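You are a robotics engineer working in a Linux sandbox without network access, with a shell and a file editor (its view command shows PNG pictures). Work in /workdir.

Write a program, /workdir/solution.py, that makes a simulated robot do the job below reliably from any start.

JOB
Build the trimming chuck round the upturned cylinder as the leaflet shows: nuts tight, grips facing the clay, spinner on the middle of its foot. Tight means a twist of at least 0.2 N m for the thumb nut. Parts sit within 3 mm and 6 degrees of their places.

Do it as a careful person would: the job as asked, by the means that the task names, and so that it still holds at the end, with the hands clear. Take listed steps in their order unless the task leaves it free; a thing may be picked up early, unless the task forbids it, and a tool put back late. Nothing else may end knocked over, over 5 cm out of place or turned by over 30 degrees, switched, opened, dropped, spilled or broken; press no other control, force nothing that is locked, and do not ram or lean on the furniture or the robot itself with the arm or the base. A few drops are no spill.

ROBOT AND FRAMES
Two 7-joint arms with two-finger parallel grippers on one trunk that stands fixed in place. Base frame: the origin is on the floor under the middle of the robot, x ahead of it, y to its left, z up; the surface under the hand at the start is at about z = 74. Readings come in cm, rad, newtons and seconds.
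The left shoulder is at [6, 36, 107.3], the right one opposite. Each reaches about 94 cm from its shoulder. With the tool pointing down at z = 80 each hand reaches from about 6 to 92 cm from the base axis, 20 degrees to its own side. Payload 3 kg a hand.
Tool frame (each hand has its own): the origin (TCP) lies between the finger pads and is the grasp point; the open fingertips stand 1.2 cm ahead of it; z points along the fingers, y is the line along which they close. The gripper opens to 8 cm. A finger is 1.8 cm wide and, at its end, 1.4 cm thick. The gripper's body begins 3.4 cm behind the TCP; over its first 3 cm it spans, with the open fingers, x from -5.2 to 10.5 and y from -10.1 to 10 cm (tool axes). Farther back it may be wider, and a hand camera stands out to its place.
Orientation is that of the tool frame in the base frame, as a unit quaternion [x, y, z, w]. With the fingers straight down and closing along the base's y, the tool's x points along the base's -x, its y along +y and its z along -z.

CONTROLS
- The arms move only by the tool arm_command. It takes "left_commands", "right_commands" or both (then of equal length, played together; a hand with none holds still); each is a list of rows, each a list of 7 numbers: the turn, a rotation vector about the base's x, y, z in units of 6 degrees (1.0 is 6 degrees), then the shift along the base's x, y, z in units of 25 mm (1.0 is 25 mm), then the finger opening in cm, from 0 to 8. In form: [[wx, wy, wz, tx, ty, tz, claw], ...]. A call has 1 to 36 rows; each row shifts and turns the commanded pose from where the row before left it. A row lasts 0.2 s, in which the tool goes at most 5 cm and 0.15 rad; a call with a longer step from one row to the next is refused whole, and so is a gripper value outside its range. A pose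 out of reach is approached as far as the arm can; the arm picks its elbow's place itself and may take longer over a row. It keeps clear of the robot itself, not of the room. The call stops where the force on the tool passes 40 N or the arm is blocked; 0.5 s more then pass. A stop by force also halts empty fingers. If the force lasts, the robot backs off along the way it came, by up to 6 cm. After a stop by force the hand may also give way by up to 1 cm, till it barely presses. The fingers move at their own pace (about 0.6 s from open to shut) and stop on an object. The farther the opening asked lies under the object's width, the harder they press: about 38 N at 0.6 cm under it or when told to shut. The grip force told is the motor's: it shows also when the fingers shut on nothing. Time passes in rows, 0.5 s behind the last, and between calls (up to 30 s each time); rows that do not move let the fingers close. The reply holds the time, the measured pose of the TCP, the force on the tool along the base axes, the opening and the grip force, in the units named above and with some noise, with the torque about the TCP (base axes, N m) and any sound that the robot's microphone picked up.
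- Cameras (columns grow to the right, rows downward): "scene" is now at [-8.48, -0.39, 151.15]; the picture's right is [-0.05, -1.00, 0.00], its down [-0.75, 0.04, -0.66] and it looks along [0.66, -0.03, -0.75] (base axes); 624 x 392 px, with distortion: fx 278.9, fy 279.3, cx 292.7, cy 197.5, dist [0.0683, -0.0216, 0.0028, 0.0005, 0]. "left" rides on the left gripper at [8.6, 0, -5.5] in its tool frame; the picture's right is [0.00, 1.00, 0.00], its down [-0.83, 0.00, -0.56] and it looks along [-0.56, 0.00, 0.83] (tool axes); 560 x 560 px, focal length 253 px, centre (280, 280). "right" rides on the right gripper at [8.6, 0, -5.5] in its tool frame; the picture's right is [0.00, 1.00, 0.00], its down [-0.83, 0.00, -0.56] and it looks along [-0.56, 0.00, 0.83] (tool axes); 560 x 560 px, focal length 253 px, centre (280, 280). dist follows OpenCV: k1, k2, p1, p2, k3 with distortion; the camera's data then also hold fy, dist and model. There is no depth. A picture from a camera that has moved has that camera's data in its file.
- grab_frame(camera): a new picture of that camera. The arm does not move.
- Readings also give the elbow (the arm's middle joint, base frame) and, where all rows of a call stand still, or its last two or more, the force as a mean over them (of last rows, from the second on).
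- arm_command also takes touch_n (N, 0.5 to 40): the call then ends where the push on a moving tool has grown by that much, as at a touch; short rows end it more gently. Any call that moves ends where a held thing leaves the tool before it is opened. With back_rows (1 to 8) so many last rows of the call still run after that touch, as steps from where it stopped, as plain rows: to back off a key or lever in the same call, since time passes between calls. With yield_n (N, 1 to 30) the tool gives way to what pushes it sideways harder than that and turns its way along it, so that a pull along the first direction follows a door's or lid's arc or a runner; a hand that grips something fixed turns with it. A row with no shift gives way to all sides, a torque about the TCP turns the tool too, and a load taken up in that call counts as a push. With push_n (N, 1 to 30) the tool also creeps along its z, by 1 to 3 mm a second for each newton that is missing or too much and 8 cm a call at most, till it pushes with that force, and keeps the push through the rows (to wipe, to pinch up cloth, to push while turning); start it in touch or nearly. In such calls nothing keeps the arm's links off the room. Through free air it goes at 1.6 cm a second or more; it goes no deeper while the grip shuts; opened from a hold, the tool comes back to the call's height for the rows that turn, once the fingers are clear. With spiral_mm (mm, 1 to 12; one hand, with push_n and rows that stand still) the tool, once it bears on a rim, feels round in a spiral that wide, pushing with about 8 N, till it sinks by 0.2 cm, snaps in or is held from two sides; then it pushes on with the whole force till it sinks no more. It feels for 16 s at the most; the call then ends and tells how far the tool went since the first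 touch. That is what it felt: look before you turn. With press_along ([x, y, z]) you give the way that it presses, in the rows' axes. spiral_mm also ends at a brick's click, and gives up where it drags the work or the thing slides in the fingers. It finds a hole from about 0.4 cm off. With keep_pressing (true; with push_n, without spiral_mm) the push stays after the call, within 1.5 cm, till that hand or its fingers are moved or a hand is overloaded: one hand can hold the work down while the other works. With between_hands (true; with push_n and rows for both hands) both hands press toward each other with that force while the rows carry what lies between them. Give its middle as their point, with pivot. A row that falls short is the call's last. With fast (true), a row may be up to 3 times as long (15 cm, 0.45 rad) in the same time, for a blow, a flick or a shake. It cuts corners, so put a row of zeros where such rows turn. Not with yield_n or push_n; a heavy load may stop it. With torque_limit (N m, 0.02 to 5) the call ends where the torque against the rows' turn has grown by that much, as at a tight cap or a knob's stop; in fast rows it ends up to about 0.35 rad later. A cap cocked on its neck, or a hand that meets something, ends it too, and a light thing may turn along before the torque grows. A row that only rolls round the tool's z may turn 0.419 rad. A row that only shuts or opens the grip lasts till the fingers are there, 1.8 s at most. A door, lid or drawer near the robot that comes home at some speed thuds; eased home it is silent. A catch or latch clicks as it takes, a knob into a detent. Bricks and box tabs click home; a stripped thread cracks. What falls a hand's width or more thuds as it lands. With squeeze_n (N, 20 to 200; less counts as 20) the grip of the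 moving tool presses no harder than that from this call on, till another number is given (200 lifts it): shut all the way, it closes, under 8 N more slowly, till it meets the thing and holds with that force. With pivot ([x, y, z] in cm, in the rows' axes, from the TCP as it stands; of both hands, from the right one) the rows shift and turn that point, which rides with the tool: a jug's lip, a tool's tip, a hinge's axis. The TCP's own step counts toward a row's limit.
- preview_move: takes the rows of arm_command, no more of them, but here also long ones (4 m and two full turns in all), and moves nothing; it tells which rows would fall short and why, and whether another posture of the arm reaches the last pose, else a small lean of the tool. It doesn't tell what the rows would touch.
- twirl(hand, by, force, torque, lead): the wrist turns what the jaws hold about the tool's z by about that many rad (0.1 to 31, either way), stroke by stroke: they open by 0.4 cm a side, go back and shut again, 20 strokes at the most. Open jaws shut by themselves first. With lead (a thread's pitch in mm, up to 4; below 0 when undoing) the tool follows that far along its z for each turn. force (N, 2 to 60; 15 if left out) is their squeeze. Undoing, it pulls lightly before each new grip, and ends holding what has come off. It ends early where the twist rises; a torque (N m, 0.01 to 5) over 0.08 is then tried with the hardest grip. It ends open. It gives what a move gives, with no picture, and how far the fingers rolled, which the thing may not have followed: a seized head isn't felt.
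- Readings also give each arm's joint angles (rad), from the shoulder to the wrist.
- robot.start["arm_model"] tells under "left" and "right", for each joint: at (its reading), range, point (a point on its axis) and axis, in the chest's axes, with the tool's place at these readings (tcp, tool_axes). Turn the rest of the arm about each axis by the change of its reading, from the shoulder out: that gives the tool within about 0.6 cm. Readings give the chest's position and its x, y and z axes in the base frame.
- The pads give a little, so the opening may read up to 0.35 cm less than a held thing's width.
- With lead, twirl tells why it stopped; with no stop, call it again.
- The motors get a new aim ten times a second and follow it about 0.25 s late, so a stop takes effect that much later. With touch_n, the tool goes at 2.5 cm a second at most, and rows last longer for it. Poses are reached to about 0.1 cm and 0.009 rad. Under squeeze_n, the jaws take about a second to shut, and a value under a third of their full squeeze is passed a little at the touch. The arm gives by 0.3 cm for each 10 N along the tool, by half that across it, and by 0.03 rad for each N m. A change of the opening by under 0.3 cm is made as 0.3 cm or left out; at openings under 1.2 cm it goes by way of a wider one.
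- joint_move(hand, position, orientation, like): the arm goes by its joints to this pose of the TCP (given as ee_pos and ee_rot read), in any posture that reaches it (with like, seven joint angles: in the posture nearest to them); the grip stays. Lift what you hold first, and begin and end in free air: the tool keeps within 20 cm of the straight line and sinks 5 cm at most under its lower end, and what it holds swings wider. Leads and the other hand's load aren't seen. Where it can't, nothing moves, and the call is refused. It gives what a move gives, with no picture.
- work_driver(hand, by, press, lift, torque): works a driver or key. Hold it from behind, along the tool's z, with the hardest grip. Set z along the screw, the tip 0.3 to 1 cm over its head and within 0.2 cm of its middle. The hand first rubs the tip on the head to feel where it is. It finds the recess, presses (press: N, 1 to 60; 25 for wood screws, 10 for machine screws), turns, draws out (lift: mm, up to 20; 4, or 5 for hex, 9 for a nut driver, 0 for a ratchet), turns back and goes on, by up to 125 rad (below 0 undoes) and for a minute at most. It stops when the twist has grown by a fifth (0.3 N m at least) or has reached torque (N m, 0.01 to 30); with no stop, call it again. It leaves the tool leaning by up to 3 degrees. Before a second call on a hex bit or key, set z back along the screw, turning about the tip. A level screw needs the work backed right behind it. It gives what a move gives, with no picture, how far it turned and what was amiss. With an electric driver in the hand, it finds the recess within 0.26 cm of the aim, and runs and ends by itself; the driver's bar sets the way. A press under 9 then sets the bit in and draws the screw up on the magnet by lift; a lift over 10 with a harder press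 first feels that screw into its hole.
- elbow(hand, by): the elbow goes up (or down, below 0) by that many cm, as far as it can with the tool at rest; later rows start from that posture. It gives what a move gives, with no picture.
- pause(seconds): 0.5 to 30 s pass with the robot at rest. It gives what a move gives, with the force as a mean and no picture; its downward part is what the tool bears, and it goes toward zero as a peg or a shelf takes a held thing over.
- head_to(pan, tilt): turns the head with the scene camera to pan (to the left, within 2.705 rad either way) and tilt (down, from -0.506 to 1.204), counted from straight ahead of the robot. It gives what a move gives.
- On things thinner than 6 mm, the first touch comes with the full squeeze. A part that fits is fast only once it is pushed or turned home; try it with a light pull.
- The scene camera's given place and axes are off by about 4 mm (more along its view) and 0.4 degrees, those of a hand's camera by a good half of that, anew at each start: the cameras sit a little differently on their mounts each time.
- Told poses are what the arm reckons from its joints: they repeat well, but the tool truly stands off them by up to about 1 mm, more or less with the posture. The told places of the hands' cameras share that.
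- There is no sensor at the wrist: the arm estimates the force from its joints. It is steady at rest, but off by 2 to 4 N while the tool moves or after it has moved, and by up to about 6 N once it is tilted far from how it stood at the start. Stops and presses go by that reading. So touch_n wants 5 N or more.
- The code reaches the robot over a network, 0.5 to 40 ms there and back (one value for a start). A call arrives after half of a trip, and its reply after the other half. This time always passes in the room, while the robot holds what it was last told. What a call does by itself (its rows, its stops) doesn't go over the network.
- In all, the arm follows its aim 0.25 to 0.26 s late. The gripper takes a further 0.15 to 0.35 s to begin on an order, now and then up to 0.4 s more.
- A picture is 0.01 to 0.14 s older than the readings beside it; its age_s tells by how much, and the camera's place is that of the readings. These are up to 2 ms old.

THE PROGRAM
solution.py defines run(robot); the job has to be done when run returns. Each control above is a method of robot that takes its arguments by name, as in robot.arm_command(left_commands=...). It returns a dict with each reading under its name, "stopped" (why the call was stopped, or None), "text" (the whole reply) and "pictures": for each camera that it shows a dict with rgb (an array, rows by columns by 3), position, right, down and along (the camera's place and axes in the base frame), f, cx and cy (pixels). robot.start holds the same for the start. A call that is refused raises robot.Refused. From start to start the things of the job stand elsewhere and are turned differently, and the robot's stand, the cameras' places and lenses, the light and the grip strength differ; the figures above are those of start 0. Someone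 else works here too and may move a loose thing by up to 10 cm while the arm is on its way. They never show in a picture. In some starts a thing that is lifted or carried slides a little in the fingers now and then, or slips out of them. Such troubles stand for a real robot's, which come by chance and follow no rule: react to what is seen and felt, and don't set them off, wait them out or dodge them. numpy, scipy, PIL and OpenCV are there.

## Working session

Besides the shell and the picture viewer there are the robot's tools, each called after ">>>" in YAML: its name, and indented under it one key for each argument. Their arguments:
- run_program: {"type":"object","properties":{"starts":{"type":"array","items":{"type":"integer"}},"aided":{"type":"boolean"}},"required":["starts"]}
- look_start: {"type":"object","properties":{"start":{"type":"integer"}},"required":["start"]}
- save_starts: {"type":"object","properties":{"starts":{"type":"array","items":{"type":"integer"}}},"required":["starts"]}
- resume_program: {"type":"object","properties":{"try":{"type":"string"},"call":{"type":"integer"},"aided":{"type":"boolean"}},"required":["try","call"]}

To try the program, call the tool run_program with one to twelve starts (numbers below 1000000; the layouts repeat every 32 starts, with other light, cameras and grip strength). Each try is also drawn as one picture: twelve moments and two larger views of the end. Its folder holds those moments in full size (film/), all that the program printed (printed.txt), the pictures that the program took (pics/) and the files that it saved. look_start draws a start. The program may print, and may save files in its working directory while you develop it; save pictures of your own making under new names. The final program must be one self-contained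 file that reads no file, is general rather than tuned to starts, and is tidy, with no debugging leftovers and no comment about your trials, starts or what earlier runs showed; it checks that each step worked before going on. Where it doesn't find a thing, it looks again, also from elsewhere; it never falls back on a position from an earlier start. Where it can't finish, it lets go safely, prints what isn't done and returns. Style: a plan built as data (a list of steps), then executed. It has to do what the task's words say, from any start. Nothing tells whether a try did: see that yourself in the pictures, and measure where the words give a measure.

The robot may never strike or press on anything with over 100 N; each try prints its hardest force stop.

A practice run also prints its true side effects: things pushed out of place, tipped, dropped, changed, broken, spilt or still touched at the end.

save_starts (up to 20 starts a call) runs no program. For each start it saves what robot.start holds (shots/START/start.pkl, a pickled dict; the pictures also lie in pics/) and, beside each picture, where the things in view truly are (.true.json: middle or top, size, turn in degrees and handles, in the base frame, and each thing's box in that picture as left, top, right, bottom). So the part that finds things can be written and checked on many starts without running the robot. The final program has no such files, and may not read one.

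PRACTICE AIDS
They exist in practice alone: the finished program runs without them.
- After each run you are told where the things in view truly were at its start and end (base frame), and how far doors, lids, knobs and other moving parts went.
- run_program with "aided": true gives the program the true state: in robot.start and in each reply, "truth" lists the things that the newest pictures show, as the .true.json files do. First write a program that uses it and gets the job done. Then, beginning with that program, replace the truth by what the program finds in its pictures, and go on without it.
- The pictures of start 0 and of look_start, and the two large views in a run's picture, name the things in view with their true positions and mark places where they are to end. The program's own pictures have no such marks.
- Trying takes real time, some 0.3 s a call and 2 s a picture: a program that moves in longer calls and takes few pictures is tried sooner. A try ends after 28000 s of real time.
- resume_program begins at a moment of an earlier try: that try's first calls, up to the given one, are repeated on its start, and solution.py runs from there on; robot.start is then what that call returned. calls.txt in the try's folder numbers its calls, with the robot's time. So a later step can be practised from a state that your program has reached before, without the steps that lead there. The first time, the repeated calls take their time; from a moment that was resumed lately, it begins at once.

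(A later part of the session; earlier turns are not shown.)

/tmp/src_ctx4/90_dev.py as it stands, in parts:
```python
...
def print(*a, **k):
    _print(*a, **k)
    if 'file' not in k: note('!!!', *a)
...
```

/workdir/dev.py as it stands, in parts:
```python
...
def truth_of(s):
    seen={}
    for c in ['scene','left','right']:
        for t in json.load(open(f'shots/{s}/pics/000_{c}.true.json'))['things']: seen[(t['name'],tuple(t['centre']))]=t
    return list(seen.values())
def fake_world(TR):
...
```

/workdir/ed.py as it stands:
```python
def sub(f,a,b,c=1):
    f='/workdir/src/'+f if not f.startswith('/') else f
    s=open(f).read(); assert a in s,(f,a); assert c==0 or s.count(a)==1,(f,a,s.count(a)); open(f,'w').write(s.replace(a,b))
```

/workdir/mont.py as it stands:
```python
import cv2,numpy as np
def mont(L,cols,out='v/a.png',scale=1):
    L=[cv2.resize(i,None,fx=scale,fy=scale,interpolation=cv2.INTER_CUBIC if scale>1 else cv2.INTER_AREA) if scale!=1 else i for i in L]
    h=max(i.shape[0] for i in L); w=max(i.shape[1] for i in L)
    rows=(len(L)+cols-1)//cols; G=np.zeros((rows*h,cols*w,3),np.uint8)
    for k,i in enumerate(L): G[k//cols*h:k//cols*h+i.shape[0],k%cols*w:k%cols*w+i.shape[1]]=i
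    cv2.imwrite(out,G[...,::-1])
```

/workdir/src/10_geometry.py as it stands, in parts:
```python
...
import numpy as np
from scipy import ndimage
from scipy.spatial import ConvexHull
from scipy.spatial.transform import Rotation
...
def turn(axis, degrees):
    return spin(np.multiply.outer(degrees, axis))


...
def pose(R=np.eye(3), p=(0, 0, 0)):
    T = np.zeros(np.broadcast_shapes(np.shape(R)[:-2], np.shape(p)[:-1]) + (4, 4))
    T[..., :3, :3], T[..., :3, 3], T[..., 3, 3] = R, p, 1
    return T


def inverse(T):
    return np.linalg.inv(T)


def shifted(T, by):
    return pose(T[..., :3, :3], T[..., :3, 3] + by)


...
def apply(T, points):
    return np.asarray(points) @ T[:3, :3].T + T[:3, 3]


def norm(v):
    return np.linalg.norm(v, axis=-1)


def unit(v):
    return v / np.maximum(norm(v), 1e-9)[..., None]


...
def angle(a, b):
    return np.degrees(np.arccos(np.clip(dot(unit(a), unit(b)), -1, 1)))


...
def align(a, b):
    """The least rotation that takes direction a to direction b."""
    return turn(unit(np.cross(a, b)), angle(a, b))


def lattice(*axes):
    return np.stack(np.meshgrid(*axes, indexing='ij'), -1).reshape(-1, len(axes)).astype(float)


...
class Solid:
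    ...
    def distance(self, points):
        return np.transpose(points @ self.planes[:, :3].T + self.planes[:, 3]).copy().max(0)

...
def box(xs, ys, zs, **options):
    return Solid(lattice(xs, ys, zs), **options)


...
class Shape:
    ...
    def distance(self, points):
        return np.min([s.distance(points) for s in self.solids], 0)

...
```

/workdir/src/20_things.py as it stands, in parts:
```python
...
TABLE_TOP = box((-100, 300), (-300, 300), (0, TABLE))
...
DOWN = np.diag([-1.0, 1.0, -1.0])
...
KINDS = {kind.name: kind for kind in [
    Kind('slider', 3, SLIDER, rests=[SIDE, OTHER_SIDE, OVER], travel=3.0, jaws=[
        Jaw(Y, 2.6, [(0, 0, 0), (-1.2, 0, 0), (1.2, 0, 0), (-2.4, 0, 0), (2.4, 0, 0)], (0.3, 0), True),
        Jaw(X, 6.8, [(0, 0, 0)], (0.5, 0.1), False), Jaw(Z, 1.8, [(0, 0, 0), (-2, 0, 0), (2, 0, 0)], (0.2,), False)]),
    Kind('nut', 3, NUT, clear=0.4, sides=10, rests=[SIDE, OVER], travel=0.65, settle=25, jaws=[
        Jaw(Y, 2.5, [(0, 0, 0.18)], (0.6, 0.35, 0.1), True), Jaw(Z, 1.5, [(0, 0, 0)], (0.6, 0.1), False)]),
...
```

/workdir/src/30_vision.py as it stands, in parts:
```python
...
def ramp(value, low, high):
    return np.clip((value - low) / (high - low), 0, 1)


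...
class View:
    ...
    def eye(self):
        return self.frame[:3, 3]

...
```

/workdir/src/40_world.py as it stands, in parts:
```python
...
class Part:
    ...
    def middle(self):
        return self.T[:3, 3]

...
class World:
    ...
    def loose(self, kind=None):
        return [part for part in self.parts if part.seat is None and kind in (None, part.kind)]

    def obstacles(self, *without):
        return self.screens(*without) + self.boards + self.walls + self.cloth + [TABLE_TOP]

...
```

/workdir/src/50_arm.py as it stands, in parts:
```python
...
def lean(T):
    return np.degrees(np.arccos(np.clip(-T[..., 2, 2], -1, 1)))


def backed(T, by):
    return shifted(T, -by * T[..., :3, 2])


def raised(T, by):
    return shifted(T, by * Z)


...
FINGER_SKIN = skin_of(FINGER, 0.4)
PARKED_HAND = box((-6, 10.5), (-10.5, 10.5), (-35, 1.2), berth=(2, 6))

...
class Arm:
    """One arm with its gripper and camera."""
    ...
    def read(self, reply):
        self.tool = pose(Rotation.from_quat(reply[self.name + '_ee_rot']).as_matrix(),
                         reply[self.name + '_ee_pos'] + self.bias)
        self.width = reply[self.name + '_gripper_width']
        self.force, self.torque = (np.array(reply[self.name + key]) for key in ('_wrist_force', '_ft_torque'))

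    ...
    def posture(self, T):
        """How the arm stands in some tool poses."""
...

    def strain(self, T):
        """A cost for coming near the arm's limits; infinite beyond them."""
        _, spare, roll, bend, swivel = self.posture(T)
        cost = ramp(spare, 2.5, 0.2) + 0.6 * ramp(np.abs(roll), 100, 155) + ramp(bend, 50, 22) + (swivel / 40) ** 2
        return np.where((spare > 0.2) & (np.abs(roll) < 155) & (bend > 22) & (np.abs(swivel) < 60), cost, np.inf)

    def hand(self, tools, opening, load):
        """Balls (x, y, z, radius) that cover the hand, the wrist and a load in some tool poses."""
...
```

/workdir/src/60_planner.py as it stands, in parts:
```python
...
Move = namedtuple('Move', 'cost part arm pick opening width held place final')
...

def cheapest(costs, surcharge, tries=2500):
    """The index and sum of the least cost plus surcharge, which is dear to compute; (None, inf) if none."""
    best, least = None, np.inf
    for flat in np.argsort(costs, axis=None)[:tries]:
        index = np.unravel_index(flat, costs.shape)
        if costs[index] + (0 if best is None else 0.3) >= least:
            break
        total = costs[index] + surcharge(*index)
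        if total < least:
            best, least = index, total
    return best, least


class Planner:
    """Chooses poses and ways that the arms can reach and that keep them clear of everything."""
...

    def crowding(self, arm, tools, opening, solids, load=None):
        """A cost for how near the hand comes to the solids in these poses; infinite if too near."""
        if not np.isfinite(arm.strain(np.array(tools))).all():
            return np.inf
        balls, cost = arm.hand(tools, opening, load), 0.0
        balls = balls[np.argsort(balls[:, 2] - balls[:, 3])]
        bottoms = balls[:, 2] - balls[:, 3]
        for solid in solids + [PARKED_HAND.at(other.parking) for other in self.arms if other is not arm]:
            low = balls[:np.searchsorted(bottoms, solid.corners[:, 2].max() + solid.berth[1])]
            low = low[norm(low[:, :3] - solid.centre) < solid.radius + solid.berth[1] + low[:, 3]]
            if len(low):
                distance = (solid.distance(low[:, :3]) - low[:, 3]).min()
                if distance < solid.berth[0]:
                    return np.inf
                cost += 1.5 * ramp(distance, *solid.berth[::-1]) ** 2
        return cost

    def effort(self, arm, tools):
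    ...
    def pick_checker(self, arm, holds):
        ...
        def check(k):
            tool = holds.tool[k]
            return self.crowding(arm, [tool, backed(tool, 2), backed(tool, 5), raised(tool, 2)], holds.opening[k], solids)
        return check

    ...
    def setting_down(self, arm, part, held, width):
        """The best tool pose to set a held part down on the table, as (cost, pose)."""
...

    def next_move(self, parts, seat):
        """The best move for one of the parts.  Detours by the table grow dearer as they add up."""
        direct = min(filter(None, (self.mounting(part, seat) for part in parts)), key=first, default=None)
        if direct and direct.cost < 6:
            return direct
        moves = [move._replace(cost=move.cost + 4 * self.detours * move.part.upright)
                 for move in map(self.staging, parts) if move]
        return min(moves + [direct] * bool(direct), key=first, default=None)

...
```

View /workdir/v/a.png

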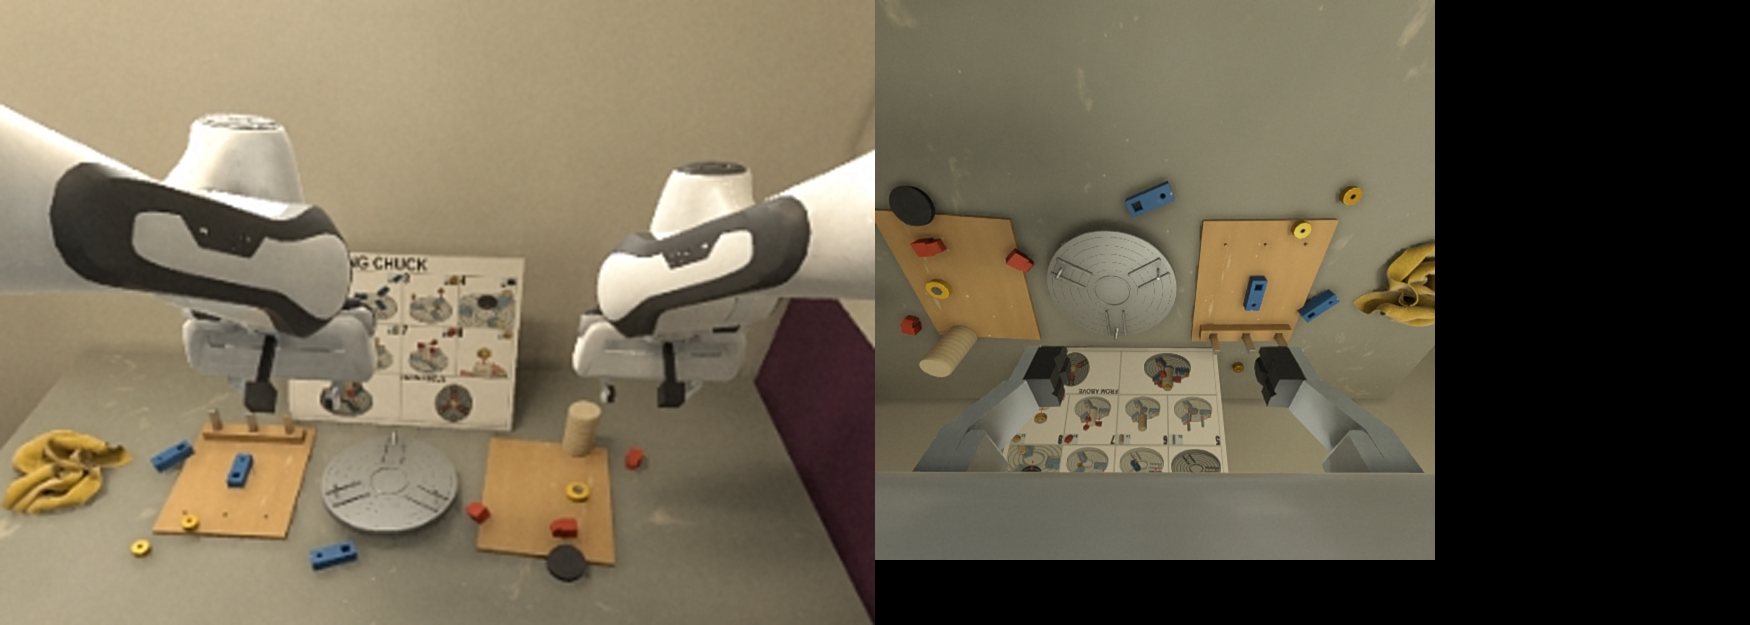

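```bash
cd /workdir && cat > x2.py <<'E'
exec(open('dev.py').read())
rng=np.random.default_rng(0)
for s,name in ((14,'nut'),):
    w=fake_world(truth_of(s))
    arms=[Arm(None,'left'),Arm(None,'right')]
    for a in arms: a.tool=a.parking; a.width=8
    pl=Planner(w,arms)
    p=max(w.loose(KINDS[name]),key=lambda p:p.middle[0])
    a=arms[0]
    N=200000
    yaw=rng.uniform(0,360,N); roll=rng.uniform(-20,20,N); pitch=rng.uniform(-65,65,N); short=rng.uniform(0,1.0,N)
    R=turn(Z,yaw-90)@turn(X,roll)@DOWN@turn(Y,pitch)
    op=3.4
    tips=lattice((-.9,.9),(-op/2-1.4,op/2+1.4),[1.2])
    low=(R[:,2]@tips.T).min(1)
    tipc=R[:,:,2]*1.2
    hz=unit(R[:,:,2]*[1,1,0])
    pos=p.middle*[1,1,0]-hz*short[:,None]; pos[:,2]=74.12-low
    T=pose(R,pos); st=a.strain(T); idx=np.flatnonzero(np.isfinite(st)); print(len(idx))
    names=['plate']*len(w.plate_solids)+['rack','peg','peg','peg','leaflet']+[q.kind.name+str(q.middle[1].round()) for q in w.parts if q is not p for _ in q.solids()]+['board']*2+['wall']*2+['cloth','table']
    solids=w.obstacles(p); res=[]
    for k in idx[:1500]:
        balls=a.hand([T[k],backed(T[k],2)],op,None)
        d=[(so.distance(balls[:,:3])-balls[:,3]).min() if norm(so.centre-p.middle)<so.radius+25 else 9 for so in solids[:-1]]
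        d2=[x for x,n in zip(d,names) if not n.startswith('rod')]
        res.append((min(d),min(d2),k,names[int(np.argmin(d))]))
    for key in (0,1):
        print('all' if key==0 else 'without rods')
        for r in sorted(res,key=lambda r:-r[key])[:8]:
            k=r[2]; po=a.posture(T[k]); print(np.round(r[:2],2),r[3],'yaw %.0f roll %.0f pitch %.0f short %.1f spare %.1f bend %.0f swivel %.0f'%(yaw[k],roll[k],pitch[k],short[k],po.spare,po.bend,po.swivel))
E
python3 x2.py
```

```text
14544
all
[-0.23 -0.23] rack yaw 45 roll 18 pitch -22 short 0.9 spare 0.4 bend 53 swivel -6
[-0.3 -0.3] rack yaw 52 roll 15 pitch -33 short 0.3 spare 0.5 bend 47 swivel -17
[-0.37 -0.37] rack yaw 52 roll 11 pitch -33 short 0.6 spare 0.4 bend 50 swivel -20
[-0.41 -0.41] rack yaw 54 roll 14 pitch -30 short 0.2 spare 0.3 bend 49 swivel -13
[-0.43  0.12] rod39.0 yaw 235 roll -1 pitch 53 short 0.4 spare 0.4 bend 46 swivel -52
[-0.48 -0.28] rod39.0 yaw 228 roll -5 pitch 47 short 0.8 spare 0.2 bend 51 swivel -45
[-0.49 -0.03] rod39.0 yaw 236 roll 3 pitch 58 short 0.8 spare 0.8 bend 46 swivel -60
[-0.5  -0.49] rod39.0 yaw 222 roll -16 pitch 35 short 0.7 spare 0.5 bend 49 swivel -27
without rods
[-0.54  0.17] rod45.0 yaw 237 roll 5 pitch 58 short 0.5 spare 0.5 bend 46 swivel -60
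[-0.7   0.16] rod39.0 yaw 235 roll 3 pitch 57 short 0.5 spare 0.3 bend 47 swivel -60
[-0.43  0.12] rod39.0 yaw 235 roll -1 pitch 53 short 0.4 spare 0.4 bend 46 swivel -52
[-0.49 -0.03] rod39.0 yaw 236 roll 3 pitch 58 short 0.8 spare 0.8 bend 46 swivel -60
[-0.56 -0.03] rod39.0 yaw 242 roll 1 pitch 57 short 0.0 spare 0.7 bend 39 swivel -57
[-0.68 -0.1 ] rod39.0 yaw 242 roll 2 pitch 58 short 0.2 spare 0.9 bend 39 swivel -58
[-0.23 -0.23] rack yaw 45 roll 18 pitch -22 short 0.9 spare 0.4 bend 53 swivel -6
[-0.71 -0.26] rod39.0 yaw 236 roll -6 pitch 50 short 0.9 spare 1.3 bend 42 swivel -46
```

```bash
cd /workdir && cat > x2.py <<'E'
exec(open('dev.py').read())
rng=np.random.default_rng(0)
for s,name,wd in ((14,'nut',2.5),(13,'grip',3.8)):
  for RM in (0,):
    w=fake_world(truth_of(s))
    arms=[Arm(None,'left'),Arm(None,'right')]
    for a in arms: a.tool=a.parking; a.width=8
    pl=Planner(w,arms)
    p=max(w.loose(KINDS[name]),key=lambda p:p.middle[0])
    a=arms[0] if s==14 else arms[1]
    N=20000
    yaw=rng.uniform(0,360,N) if s==14 else rng.choice([105,115,125,285,295,305],N); roll=rng.uniform(-RM,RM,N); pitch=rng.uniform(-65,65,N); short=rng.uniform(0,.7,N); off=rng.choice([-1,1],N)*(4-wd/2-.45)
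    R=turn(Z,yaw-90)@turn(X,roll)@DOWN@turn(Y,pitch)
    op=8
    tips=lattice((-.9,.9),(-op/2-1.4,op/2+1.4),[1.2])
    low=(R[:,2]@tips.T).min(1)
    hz=unit(R[:,:,2]*[1,1,0])
    pos=p.middle*[1,1,0]-hz*short[:,None]+R[:,:,1]*off[:,None]; pos[:,2]=74.12-low
    T=pose(R,pos); st=a.strain(T); idx=np.flatnonzero(np.isfinite(st)); print(len(idx))
    names=['plate']*len(w.plate_solids)+['rack','peg','peg','peg','leaflet']+[q.kind.name+str(q.middle[1].round()) for q in w.parts if q is not p for _ in q.solids()]+['board']*2+['wall']*2+['cloth','table']
    solids=w.obstacles(p); res=[]
    for k in idx[:1000]:
        balls=a.hand([T[k],backed(T[k],2)],op,None)
        d=[(so.distance(balls[:,:3])-balls[:,3]).min() if norm(so.centre-p.middle)<so.radius+25 else 9 for so in solids[:-1]]
        d2=[x for x,n in zip(d,names) if not n.startswith('rod')]
        res.append((min(d),min(d2),k,names[int(np.argmin(d))]))
    for key in (0,1)[:1+(s==14)]:
        print('all' if key==0 else 'without rods')
        for r in sorted(res,key=lambda r:-r[key])[:8]:
            k=r[2]; po=a.posture(T[k]); print(np.round(r[:2],2),r[3],'yaw %.0f roll %.0f pitch %.0f short %.1f off %.1f spare %.1f bend %.0f swivel %.0f'%(yaw[k],roll[k],pitch[k],short[k],off[k],po.spare,po.bend,po.swivel))
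E
python3 x2.py
```

```text
1358
all
[0.09 0.09] leaflet yaw 264 roll 0 pitch 38 short 0.4 off -2.3 spare 0.5 bend 41 swivel -12
[0.08 0.08] leaflet yaw 264 roll 0 pitch 41 short 0.4 off -2.3 spare 0.7 bend 38 swivel -12
[-0.02 -0.02] leaflet yaw 267 roll 0 pitch 39 short 0.4 off -2.3 spare 0.7 bend 40 swivel -8
[-0.06 -0.06] leaflet yaw 268 roll 0 pitch 44 short 0.1 off -2.3 spare 0.8 bend 34 swivel -9
[-0.06 -0.06] leaflet yaw 268 roll 0 pitch 40 short 0.2 off -2.3 spare 0.7 bend 38 swivel -8
[-0.07 -0.07] leaflet yaw 267 roll 0 pitch 34 short 0.4 off -2.3 spare 0.3 bend 45 swivel -7
[-0.07 -0.07] leaflet yaw 268 roll 0 pitch 45 short 0.3 off -2.3 spare 1.0 bend 32 swivel -10
[-0.08 -0.08] leaflet yaw 268 roll 0 pitch 40 short 0.3 off -2.3 spare 0.8 bend 38 swivel -8
without rods
[0.09 0.09] leaflet yaw 264 roll 0 pitch 38 short 0.4 off -2.3 spare 0.5 bend 41 swivel -12
[0.08 0.08] leaflet yaw 264 roll 0 pitch 41 short 0.4 off -2.3 spare 0.7 bend 38 swivel -12
[-0.11 -0.  ] rod45.0 yaw 267 roll 0 pitch 49 short 0.3 off -2.3 spare 1.0 bend 27 swivel -14
[-0.02 -0.02] leaflet yaw 267 roll 0 pitch 39 short 0.4 off -2.3 spare 0.7 bend 40 swivel -8
[-0.06 -0.06] leaflet yaw 268 roll 0 pitch 44 short 0.1 off -2.3 spare 0.8 bend 34 swivel -9
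[-0.06 -0.06] leaflet yaw 268 roll 0 pitch 40 short 0.2 off -2.3 spare 0.7 bend 38 swivel -8
[-0.07 -0.07] leaflet yaw 267 roll 0 pitch 34 short 0.4 off -2.3 spare 0.3 bend 45 swivel -7
[-0.07 -0.07] leaflet yaw 268 roll 0 pitch 45 short 0.3 off -2.3 spare 1.0 bend 32 swivel -10
4127
all
[-0.03 -0.03] leaflet yaw 125 roll 0 pitch -28 short 0.7 off -1.7 spare 1.1 bend 54 swivel 13
[-0.04 -0.04] leaflet yaw 125 roll 0 pitch -30 short 0.6 off -1.7 spare 1.2 bend 53 swivel 14
[-0.1 -0.1] board yaw 125 roll 0 pitch -31 short 0.5 off -1.7 spare 1.3 bend 52 swivel 15
[-0.11 -0.11] leaflet yaw 125 roll 0 pitch -29 short 0.5 off -1.7 spare 1.0 bend 54 swivel 13
[-0.12 -0.12] leaflet yaw 125 roll 0 pitch -29 short 0.5 off -1.7 spare 1.0 bend 54 swivel 14
[-0.16 -0.16] board yaw 125 roll 0 pitch -31 short 0.6 off -1.7 spare 1.4 bend 52 swivel 15
[-0.19 -0.19] leaflet yaw 125 roll 0 pitch -26 short 0.7 off -1.7 spare 0.6 bend 57 swivel 12
[-0.2 -0.2] leaflet yaw 125 roll 0 pitch -29 short 0.4 off -1.7 spare 0.9 bend 54 swivel 13
```

```bash
cd /workdir && sed -i 's/for RM in (0,):/for RM in (16,):/; s/N=20000/N=60000/; s/idx\[:1000\]/idx[:4000]/; s/off=rng.choice(\[-1,1\],N)\*(4-wd\/2-.45)/off=rng.uniform(-1,1,N)*(4-wd\/2-.45)/; s/    op=8/    op=np.minimum(wd+.9+2*np.abs(off),8)/; s/    tips=.*/    tips=lattice((-.9,.9),(-1,1),[1.2])[None]*np.c_[np.ones(N),op\/2+1.4,np.ones(N)][:,None]/; s/    low=.*/    low=(R[:,None,2]*tips).sum(-1).min(1)/; s/backed(T\[k\],2)\],op,None/backed(T[k],2)],op[k],None/; s/rng.choice(\[105,115,125,285,295,305\],N)/rng.choice([105,115,125,285,295,305,15,5,-5,195,185,175,25,35,205,215],N)/' x2.py && python3 x2.py
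```

```text
4213
all
[0.69 0.69] leaflet yaw 267 roll 11 pitch 35 short 0.5 off -2.3 spare 0.4 bend 48 swivel -20
[0.45 0.45] leaflet yaw 281 roll 15 pitch 26 short 0.7 off -2.3 spare 0.4 bend 54 swivel -14
[0.25 0.25] leaflet yaw 273 roll 15 pitch 38 short 0.6 off -2.0 spare 1.5 bend 42 swivel -22
[0.2 0.2] leaflet yaw 268 roll 9 pitch 34 short 0.6 off -1.9 spare 0.6 bend 47 swivel -17
[0.16 0.16] leaflet yaw 267 roll 15 pitch 39 short 0.5 off -1.5 spare 0.9 bend 45 swivel -26
[0.16 0.16] leaflet yaw 275 roll 16 pitch 38 short 0.5 off -2.0 spare 1.4 bend 42 swivel -20
[0.05 0.05] rack yaw 46 roll 12 pitch -27 short 0.6 off -0.8 spare 0.3 bend 55 swivel -15
[-0.04  0.07] rod45.0 yaw 50 roll 13 pitch -27 short 0.6 off -0.8 spare 0.5 bend 53 swivel -13
without rods
[0.69 0.69] leaflet yaw 267 roll 11 pitch 35 short 0.5 off -2.3 spare 0.4 bend 48 swivel -20
[-0.49  0.5 ] rod39.0 yaw 235 roll 5 pitch 55 short 0.5 off 0.6 spare 0.6 bend 49 swivel -56
[-0.57  0.47] rod39.0 yaw 239 roll 9 pitch 57 short 0.6 off -0.7 spare 0.3 bend 47 swivel -60
[0.45 0.45] leaflet yaw 281 roll 15 pitch 26 short 0.7 off -2.3 spare 0.4 bend 54 swivel -14
[-0.65  0.27] rod39.0 yaw 226 roll 3 pitch 49 short 0.6 off 2.0 spare 0.5 bend 57 swivel -50
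[0.25 0.25] leaflet yaw 273 roll 15 pitch 38 short 0.6 off -2.0 spare 1.5 bend 42 swivel -22
[0.2 0.2] leaflet yaw 268 roll 9 pitch 34 short 0.6 off -1.9 spare 0.6 bend 47 swivel -17
[-0.69  0.18] rod39.0 yaw 229 roll 4 pitch 53 short 0.2 off 2.2 spare 0.8 bend 53 swivel -55
5049
all
[1.95 1.95] leaflet yaw 185 roll -14 pitch -13 short 0.6 off 1.1 spare 0.3 bend 67 swivel 12
[1.89 1.89] board yaw 185 roll -13 pitch -12 short 0.7 off 1.1 spare 0.3 bend 68 swivel 11
[1.83 1.83] board yaw 185 roll -13 pitch -16 short 0.4 off 1.4 spare 0.3 bend 68 swivel 15
[1.82 1.82] board yaw 175 roll -9 pitch -27 short 0.7 off 1.3 spare 0.4 bend 67 swivel 25
[1.81 1.81] board yaw 175 roll -10 pitch -27 short 0.1 off 1.4 spare 0.3 bend 66 swivel 26
[1.78 1.78] board yaw 175 roll -13 pitch -20 short 0.3 off 1.0 spare 0.5 bend 64 swivel 17
[1.76 1.76] leaflet yaw 185 roll -15 pitch -11 short 0.6 off 1.0 spare 0.6 bend 66 swivel 10
[1.74 1.74] leaflet yaw 185 roll -15 pitch -13 short 0.3 off 1.0 spare 0.4 bend 65 swivel 12
```

```bash
cd /workdir && python3 - <<'E'
from ed import sub
sub('10_geometry.py',"from scipy import ndimage\n","from scipy import ndimage, optimize\n")
sub('50_arm.py',"PARKED_HAND = box((-6, 10.5), (-10.5, 10.5), (-35, 1.2), berth=(2, 6))","PARKED_HAND = box((-6, 10.5), (-10.5, 10.5), (-35, 31), berth=(2, 6))")
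sub('60_planner.py','''def cheapest(''','''def awkward_hold(part, yaw, roll, pitch, short, aside):
    """A hold that may be rolled, stop short of a part and close on it off centre: (tool, held, width, opening, askew)."""
    R = turn(Z, yaw) @ turn(X, roll) @ DOWN @ turn(Y, pitch)
    axes = [(jaw, T, sign * T[:3, :3] @ jaw.axis) for jaw in part.kind.jaws for T in part.T @ part.kind.turns for sign in (1, -1)]
    jaw, T, axis = max(axes, key=lambda option: option[2] @ R[:, 1])
    centre, askew = apply(T, jaw.centres[0]), angle(axis, R[:, 1])
    narrow = min(jaw.width + 0.9 + askew / 15, 8)
    aside *= (8 - narrow) / 2
    opening = narrow + 2 * abs(aside)
    rise = -(lattice((-0.9, 0.9), (-opening / 2 - 1.4, opening / 2 + 1.4), [1.2]) @ R[2]).min() - jaw.depths[0]
    tool = pose(R, centre + rise * Z + aside * R[:, 1] - short * np.sin(np.radians(pitch)) * (turn(Z, yaw) @ -X))
    held = inverse(tool) @ pose(align(axis, R[:, 1]), centre) @ shifted(part.T, -centre)
    return tool, shifted(held, -apply(inverse(tool), centre)[1] * Y), jaw.width, opening, askew


def cheapest(''')
sub('60_planner.py','''    def crowding(self, arm, tools, opening, solids, load=None):
        """A cost for how near the hand comes to the solids in these poses; infinite if too near."""
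        if not np.isfinite(arm.strain(np.array(tools))).all():
            return np.inf
        balls, cost = arm.hand(tools, opening, load), 0.0
        balls''','''    def gaps(self, arm, tools, opening, solids, load=None):
        """The hand's distance from each solid that it comes near in these poses, and that solid's berth."""
        balls = arm.hand(tools, opening, load)
        balls''')
sub('60_planner.py','''                distance = (solid.distance(low[:, :3]) - low[:, 3]).min()
                if distance < solid.berth[0]:
                    return np.inf
                cost += 1.5 * ramp(distance, *solid.berth[::-1]) ** 2
        return cost
''','''                yield (solid.distance(low[:, :3]) - low[:, 3]).min(), solid.berth

    def crowding(self, arm, tools, opening, solids, load=None):
        """A cost for how near the hand comes to the solids in these poses; infinite if too near."""
        if not np.isfinite(arm.strain(np.array(tools))).all():
            return np.inf
        cost = 0.0
        for gap, (least, wished) in self.gaps(arm, tools, opening, solids, load):
            if gap < least:
                return np.inf
            cost += 1.5 * ramp(gap, wished, least) ** 2
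        return cost
''')
sub('60_planner.py','''            tool = holds.tool[k]
            return self.crowding(arm, [tool, backed(tool, 2), backed(tool, 5), raised(tool, 2)], holds.opening[k], solids)
''','''            return self.crowding(arm, approach(holds.tool[k]), holds.opening[k], solids)
''')
sub('60_planner.py','''def cheapest(''','''def approach(tool):
    return np.array([tool, backed(tool, 2), backed(tool, 5), raised(tool, 2)])


def cheapest(''')
sub('60_planner.py','''    def next_move(''','''    def fishing(self, part):
        """The roomiest move that fetches a part from where no plain hold reaches it, or None."""
        arm = min(self.arms, key=lambda arm: norm(arm.shoulder - part.middle))
        solids = [solid for solid in self.world.obstacles(part) if solid is not TABLE_TOP]

        def badness(numbers):
            tool, _, _, opening, askew = awkward_hold(part, *numbers)
            stance = arm.posture(approach(tool))
            room = min(2 * (stance.spare.min() - 0.2), (150 - np.abs(stance.roll).max()) / 10, (stance.bend.min() - 22) / 5,
                       (60 - np.abs(stance.swivel).max()) / 5, (24 - askew) / 5, 1)
            if room > 0:
                room = min([room] + [gap - berth[0] for gap, berth in self.gaps(arm, approach(tool), opening, solids)])
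            return 0.01 * (abs(numbers[1]) + askew) + 0.2 * numbers[3] - room - (room > 0)

        limits = [(0, 360), (-15, 15), (-56, 56), (0, 0.9), (-1, 1)]
        best = optimize.differential_evolution(badness, limits, 'rand1bin', maxiter=70, popsize=20, polish=False, seed=len(self.shunned))
        tool, held, width, opening, _ = awkward_hold(part, *best.x)
        return Move(30, part, arm, tool, opening, width, held, None, False) if best.fun < -0.4 else None

    def next_move(''')
E
sed -i 's/differential_evolution(badness, limits, .rand1bin., /differential_evolution(badness, limits, strategy="rand1bin", /' src/60_planner.py
cat > x2.py <<'E'
exec(open('dev.py').read())
for s,name in ((14,'nut'),(13,'grip'),(7,'nut'),(15,'slider')):
    w=fake_world(truth_of(s))
    arms=[Arm(None,'left'),Arm(None,'right')]
    for a in arms: a.tool=a.parking; a.width=8
    pl=Planner(w,arms)
    p=max(w.loose(KINDS[name]),key=lambda p:p.middle[0])
    for seed in range(2):
        pl.shunned=[np.eye(4)]*seed
        t=time.time(); m=pl.fishing(p)
        if m is None: print(s,None,time.time()-t); continue
        print(s,'%.0fs'%(time.time()-t),'lean',lean(m.pick).round(),'pos',m.pick[:3,3],'y',m.pick[:3,1],'open',round(m.opening,1),'held',m.held[:3,3],'spare',m.arm.posture(m.pick).spare.round(2),sorted(round(g-b[0],2) for g,b in pl.gaps(m.arm,approach(m.pick),m.opening,w.obstacles(p)))[:3], pl.setting_down(m.arm,p,m.held,m.width)[0])
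E
python3 x2.py; python3 -c "import scipy; print(scipy.__version__)"
```

```text
14 None 7.846117258071899
14 None 7.648341417312622
13 6s lean 33.0 pos [ 87.02 -12.28  76.72] y [-0.98  0.01 -0.22] open 7.5 held [ 1.31 -0.    1.56] spare 0.6 [np.float64(0.05), np.float64(2.26), np.float64(2.46)] 1.5842033166952512
13 7s lean 36.0 pos [ 88.67 -13.42  76.9 ] y [-0.56  0.8   0.23] open 7.7 held [0.79 0.   1.89] spare 1.33 [np.float64(0.12), np.float64(0.15), np.float64(0.39)] 2.034896938239661
7 13s lean 36.0 pos [92.33 43.89 75.78] y [ 0.16 -0.99  0.  ] open 6.6 held [-0.62 -0.    0.88] spare 1.6 [np.float64(0.2), np.float64(6.98), np.float64(97.78)] 1.8621286349823658
7 12s lean 38.0 pos [92.42 43.3  75.8 ] y [ 0.17 -0.99 -0.  ] open 5.5 held [-0.67  0.    0.87] spare 1.74 [np.float64(0.2), np.float64(7.22), np.float64(96.97)] 1.965015751010363
15 14s lean 39.0 pos [93.5  39.53 75.9 ] y [ 0.29  0.96 -0.  ] open 8.0 held [0.63 0.   0.77] spare 0.79 [np.float64(-0.65), np.float64(1.0), np.float64(4.42)] 2.476580651250838
15 16s lean 38.0 pos [93.49 39.52 75.94] y [0.28 0.96 0.01] open 8.0 held [0.63 0.   0.83] spare 0.71 [np.float64(-0.33), np.float64(1.04), np.float64(4.5)] 2.2973404133792226
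1.16.1
```

```bash
cd /workdir && python3 - <<'E'
s=open('src/60_planner.py').read()
a=s.index('def awkward_hold'); b=s.index('def approach')
s=s[:a]+'''def awkward_hold(part, yaw, roll, pitch, short, aside):
    """A hold that may be rolled, stop short of a part and close on it off centre.

    Returns the tool's pose, the part's pose in it, its width, the opening, and margins that must not be negative.
    """
    R = turn(Z, yaw) @ turn(X, roll) @ DOWN @ turn(Y, pitch)
    axes = [(jaw, T, sign * T[:3, :3] @ jaw.axis)
            for jaw in part.kind.jaws for T in part.T @ part.kind.turns for sign in (1, -1)]
    jaw, T, axis = max(axes, key=lambda option: option[2] @ R[:, 1])
    centre, askew = apply(T, jaw.centres[0]), angle(axis, R[:, 1])
    narrow = min(jaw.width + 0.9 + askew / 15, 8)
    aside *= (8 - narrow) / 2
    opening = narrow + 2 * abs(aside)
    tips = lattice((-0.9, 0.9), (-opening / 2 - 1.4, opening / 2 + 1.4), [1.2]) @ R[2]
    depth = min(centre[2] - apply(T, part.kind.shape.corners)[:, 2].min() - 0.2, 1.2)
    tool = pose(R, centre - (tips.min() + depth) * Z + aside * R[:, 1] - short * R[:, 2] * [1, 1, 0])
    x, y, z = apply(inverse(tool), centre)
    held = shifted(inverse(tool) @ pose(align(axis, R[:, 1]), centre) @ shifted(part.T, -centre), -y * Y)
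    return tool, held, jaw.width, opening, [(25 - askew) / 20, (1.3 - z) / 0.6, (1 - abs(x)) / 0.5]


'''+s[b:]
a=s.index('    def fishing'); b=s.index('    def next_move')
s=s[:a]+'''    def fishing(self, part):
        """The roomiest move that fetches a part from where no plain hold reaches it, or None."""
        arm, solids = min(self.arms, key=lambda arm: norm(arm.shoulder - part.middle)), self.world.obstacles(part)

        def margins(numbers):
            tool, _, _, opening, found = awkward_hold(part, *numbers)
            found += list(arm.leeway(approach(tool)).min(0))
            gaps = self.gaps(arm, approach(tool), opening, solids)
            return np.array(found + [(gap - least) / (wished - least) for gap, (least, wished) in gaps])

        def badness(numbers):
            found = margins(numbers)
            return (ramp(found, 1, 0) ** 2).sum() + (1 - 5 * found[found < 0]).sum()

        limits = [(0, 360), (-15, 15), (-56, 56), (0, 1.5), (-1, 1)]
        numbers = optimize.differential_evolution(badness, limits, strategy='rand1bin', maxiter=100, popsize=20,
                                                  polish=False, seed=len(self.shunned)).x
        tool, held, width, opening, _ = awkward_hold(part, *numbers)
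        print(numbers,margins(numbers))
        return Move(30, part, arm, tool, opening, width, held, None, False) if margins(numbers).min() > 0 else None

'''+s[b:]
open('src/60_planner.py','w').write(s)
from ed import sub
sub('50_arm.py','''    def strain(self, T):
        """A cost for coming near the arm's limits; infinite beyond them."""
        _, spare, roll, bend, swivel = self.posture(T)
        cost = ramp(spare, 2.5, 0.2) + 0.6 * ramp(np.abs(roll), 100, 155) + ramp(bend, 50, 22) + (swivel / 40) ** 2
        return np.where((spare > 0.2) & (np.abs(roll) < 155) & (bend > 22) & (np.abs(swivel) < 60), cost, np.inf)
''','''    def leeway(self, T):
        """How far the arm is from each of its limits: 0 at the limit, 1 or more at ease."""
        _, spare, roll, bend, swivel = self.posture(T)
        return np.stack([(spare - 0.2) / 2.3, (155 - np.abs(roll)) / 55, (bend - 22) / 28, 1 - (swivel / 60) ** 2], -1)

    def strain(self, T):
        """A cost for coming near the arm's limits; infinite beyond them."""
        leeway = self.leeway(T)
        return np.where(leeway.min(-1) > 0, ramp(leeway, 1, 0) @ [1, 0.6, 1, 2.25], np.inf)
''')
E
python3 x2.py
```

```text
[144.93   3.28  40.84   0.28   0.81] [ 1.09  0.63  0.89  0.07 -0.24  1.15  0.63  4.44  0.39  1.36  0.6   0.95  3.22 29.25  0.35]
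14 None 41.1253342628479
[143.12   4.4   40.26   0.37   0.94] [ 1.01  0.42  0.84  0.02 -0.22  1.23  0.62  4.26  0.46  1.47  0.64  1.01  3.15 29.3   0.45]
14 None 47.59492254257202
[ 39.93   1.73 -29.22   1.45   0.38] [0.   0.35 1.6  0.6  2.61 1.2  0.91 0.04 0.61 2.46 9.45 0.29]
13 44s lean 29.0 pos [ 87.88 -12.85  75.86] y [-0.64  0.77  0.03] open 7.0 held [-0.2   0.    1.09] spare 1.58 [np.float64(0.05), np.float64(0.15), np.float64(0.32)] 1.8575981458598285
[ 39.89   2.2  -29.09   1.48   0.4 ] [0.   0.28 1.61 0.59 2.61 1.22 0.91 0.06 0.74 2.45 9.42 0.29]
13 45s lean 29.0 pos [ 87.87 -12.85  75.91] y [-0.64  0.77  0.04] open 7.0 held [-0.2   0.    1.13] spare 1.55 [np.float64(0.07), np.float64(0.15), np.float64(0.38)] 1.8437444594319063
[196.68  -2.81  38.15   0.18  -1.  ] [ 0.84  0.69  0.88  0.81  0.73  0.74  0.93  3.8  32.12  0.35]
7 28s lean 38.0 pos [91.92 44.2  76.02] y [ 0.29 -0.96 -0.05] open 8.0 held [-0.67  0.    1.03] spare 2.06 [np.float64(0.18), np.float64(7.59), np.float64(96.35)] 1.9364486724796595
[197.16  -2.75  38.23   0.15  -0.98] [ 0.82  0.72  0.87  0.8   0.75  0.74  0.93  3.8  32.08  0.34]
7 26s lean 38.0 pos [91.93 44.16 76.01] y [ 0.29 -0.95 -0.05] open 7.9 held [-0.68  0.    1.01] spare 2.05 [np.float64(0.18), np.float64(7.59), np.float64(96.25)] 1.9416349752140056
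[346.45   0.16 -34.16   0.74  -0.68] [ 1.22  0.66  1.77  0.23  2.44  0.9   0.95  8.84  4.55  1.06  4.39 31.87  0.23]
15 40s lean 34.0 pos [93.08 39.51 75.71] y [0.23 0.97 0.  ] open 7.9 held [0.12 0.   0.9 ] spare 0.73 [np.float64(0.12), np.float64(0.55), np.float64(4.59)] 1.9108615996436171
[346.71   0.26 -34.23   0.7   -0.57] [ 1.23  0.66  1.73  0.23  2.43  0.89  0.95  8.95  4.53  0.97  4.4  31.86  0.23]
15 44s lean 34.0 pos [93.1  39.51 75.72] y [0.23 0.97 0.  ] open 7.9 held [0.14 0.   0.9 ] spare 0.73 [np.float64(0.12), np.float64(0.51), np.float64(4.65)] 1.9148718996334342
```

```bash
cd /workdir && sed -i 's/limits = \[(0, 360), /limits = [LIM, /; s/maxiter=100, popsize=20/maxiter=40, popsize=8/; s/strategy=.rand1bin., //' src/60_planner.py && cat > x3.py <<'E'
exec(open('dev.py').read())
for s,name in ((14,'nut'),(13,'grip')):
    w=fake_world(truth_of(s))
    arms=[Arm(None,'left'),Arm(None,'right')]
    for a in arms: a.tool=a.parking; a.width=8
    pl=Planner(w,arms)
    p=max(w.loose(KINDS[name]),key=lambda p:p.middle[0])
    for y in range(0,360,40):
        LIM=(y,y+40)
        t=time.time(); m=pl.fishing(p)
        print('   ',s,y,m is not None,'%.0fs'%(time.time()-t))
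E
python3 x3.py | cut -c1-150
```

```text
[ 32.42  -2.16 -18.15   1.21   0.99] [ 1.    0.54  1.85 -0.8   1.4   1.53  0.98  0.8  -2.12  1.37  1.2   3.03 28.65  0.  ]
    14 0 False 6s
[ 57.07 -14.71  -1.78   0.36   0.01] [ 0.17 -0.19  1.93 -1.75  1.07  1.71  0.98  1.19  0.02  0.51  1.1  29.21  0.15]
    14 40 False 6s
[119.86  -8.9   36.23   0.25  -0.48] [ 0.55  0.09  0.54 -1.37  0.25  1.47  0.66  0.61  1.45  0.24  1.   30.53  0.42]
    14 80 False 5s
[145.5    3.93  41.34   0.32   0.82] [ 1.05  0.54  0.84  0.1  -0.25  1.14  0.62  4.37  0.41  1.25  0.62  0.9   3.27 29.26  0.39]
    14 120 False 6s
[178.9    1.48  37.47   0.59  -1.  ] [ 1.12  0.59  1.45  0.22  0.18  0.7   0.98  5.27 -0.56  1.56  2.44  3.09 29.66  0.04]
    14 160 False 5s
[200.45   2.63  32.36   0.01  -1.  ] [ 0.41  0.73  0.91  0.09  0.79  0.94  0.97  5.85 -2.03  4.24  2.84 28.48  0.  ]
    14 200 False 7s
[254.12  12.08   3.06   1.38  -0.08] [ 0.64  0.    1.99 -1.66  1.66  1.72  1.    0.56  1.    0.94  0.94  0.86 30.18  0.09]
    14 240 False 5s
[318.47  10.19 -29.89   0.28   0.14] [ 0.65  0.03  0.85 -0.42  2.58  1.15  0.9   0.74  0.31  2.27  0.44  3.09  0.92  2.2  29.69  0.24]
    14 280 False 6s
[325.17   7.73 -34.26   0.25   0.96] [ 0.86  0.01  0.58 -0.62  2.65  1.05  0.86  1.17  0.18  2.87  0.91  0.54  2.22 29.98  0.66]
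    14 320 False 6s
[ 39.94   1.39 -28.51   1.49   0.34] [0.   0.4  1.53 0.56 2.6  1.22 0.92 0.01 0.81 2.44 9.49 0.28]
    13 0 True 8s
[ 40.08   1.44 -28.43   1.46   0.34] [-0.01  0.41  1.57  0.54  2.6   1.22  0.92  0.01  0.84  2.42  9.49  0.28]
    13 40 False 7s
[ 80.64  -5.27 -35.54   0.49   0.99] [0.01 0.25 1.06 0.   2.11 1.59 0.66 1.52 3.9  1.5  8.09 0.  ]
    13 80 True 8s
[120.03  -9.89  -6.85   1.37   0.46] [ 0.35  0.01  1.98 -1.18  1.66  1.89  0.97 -0.94  7.47  1.09 10.29  0.  ]
    13 120 False 8s
[200.     0.21  49.01   1.46   0.96] [ 1.    0.01  1.62  1.57  0.12  0.18  0.97 -0.43  0.85  1.1   4.11  9.1   0.28]
    13 160 False 9s
[219.83  -0.77  52.53   0.57  -0.11] [ 0.01  0.83  1.4   1.33 -0.27  0.46  0.46  0.44  1.78  2.92  8.43  0.27]
    13 200 False 6s
[260.39   4.51  48.19   0.46  -1.  ] [0.   0.51 0.81 0.   0.38 1.59 0.31 0.85 3.11 1.53 7.01 0.04]
    13 240 True 8s
[289.42   8.22   6.33   1.47  -0.99] [ 0.78  0.01  1.96 -0.65  0.49  1.88  0.99  0.    3.08  1.6  10.48 -0.29]
    13 280 False 7s
[359.99   6.09 -29.11   0.25  -1.  ] [ 0.44  0.23  0.98  0.83  1.66  1.02  1.   -2.93  0.99  4.28 10.11  0.04]
    13 320 False 5s
```

```bash
cd /workdir && python3 - <<'E'
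s=open('src/60_planner.py').read()
a=s.index('    def fishing'); b=s.index('    def next_move')
s=s[:a]+'''    def fishing(self, part):
        """The roomiest move that fetches a part from where no plain hold reaches it, or None."""
        arm, solids = min(self.arms, key=lambda arm: norm(arm.shoulder - part.middle)), self.world.obstacles(part)

        def badness(numbers):
            tool, _, _, opening, margins = awkward_hold(part, *numbers)
            margins = np.r_[margins, arm.leeway(approach(tool)).min(0)]
            if margins.min() < 0:
                return 20 - margins[margins < 0].sum()
            margins = np.r_[margins, [(gap - 0.08) / berth[1] for gap, berth in self.gaps(arm, approach(tool), opening, solids)]]
            return (ramp(margins, 1, 0) ** 2).sum() if margins.min() > 0 else 10 - max(margins[margins <= 0].sum(), -9)

        best = min((optimize.differential_evolution(badness, [(yaw, yaw + 40), (-15, 15), (-56, 56), (0, 1.5), (-1, 1)],
                                                    maxiter=40, popsize=8, tol=0, polish=False, seed=len(self.shunned))
                    for yaw in range(0, 360, 40)), key=lambda result: result.fun)
        tool, held, width, opening, _ = awkward_hold(part, *best.x)
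        return Move(30, part, arm, tool, opening, width, held, None, False) if best.fun < 10 else None

'''+s[b:]
open('src/60_planner.py','w').write(s)
E
python3 x2.py
```

```text
14 None 27.242079496383667
14 None 29.351996898651123
13 29s lean 27.0 pos [ 87.9 -12.8  75.7] y [-0.58  0.82  0.  ] open 6.5 held [-0.29  0.    0.94] spare 1.58 [np.float64(-0.54), np.float64(0.14), np.float64(5.54)] 1.8534160519810663
13 30s lean 27.0 pos [ 87.89 -12.79  75.7 ] y [-0.57  0.82  0.  ] open 6.5 held [-0.29  0.    0.94] spare 1.61 [np.float64(-0.6), np.float64(0.14), np.float64(5.64)] 1.853002686639527
7 46s lean 35.0 pos [92.13 44.43 76.03] y [-0.19  0.98  0.05] open 8.0 held [ 0.66 -0.    1.03] spare 1.68 [np.float64(0.19), np.float64(0.64), np.float64(9.97)] 1.8281676876739184
7 39s lean 35.0 pos [92.12 44.43 76.02] y [-0.19  0.98  0.05] open 8.0 held [ 0.65 -0.    1.03] spare 1.69 [np.float64(0.19), np.float64(0.6), np.float64(9.96)] 1.8277303978222175
15 24s lean 34.0 pos [93.05 39.49 75.7 ] y [0.24 0.97 0.  ] open 8.0 held [0.09 0.   0.9 ] spare 0.74 [np.float64(0.12), np.float64(0.58), np.float64(4.53)] 1.9213847283634098
15 24s lean 34.0 pos [93.07 39.5  75.7 ] y [0.24 0.97 0.  ] open 8.0 held [0.1 0.  0.9] spare 0.72 [np.float64(0.12), np.float64(0.58), np.float64(4.55)] 1.9211010181230392
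```

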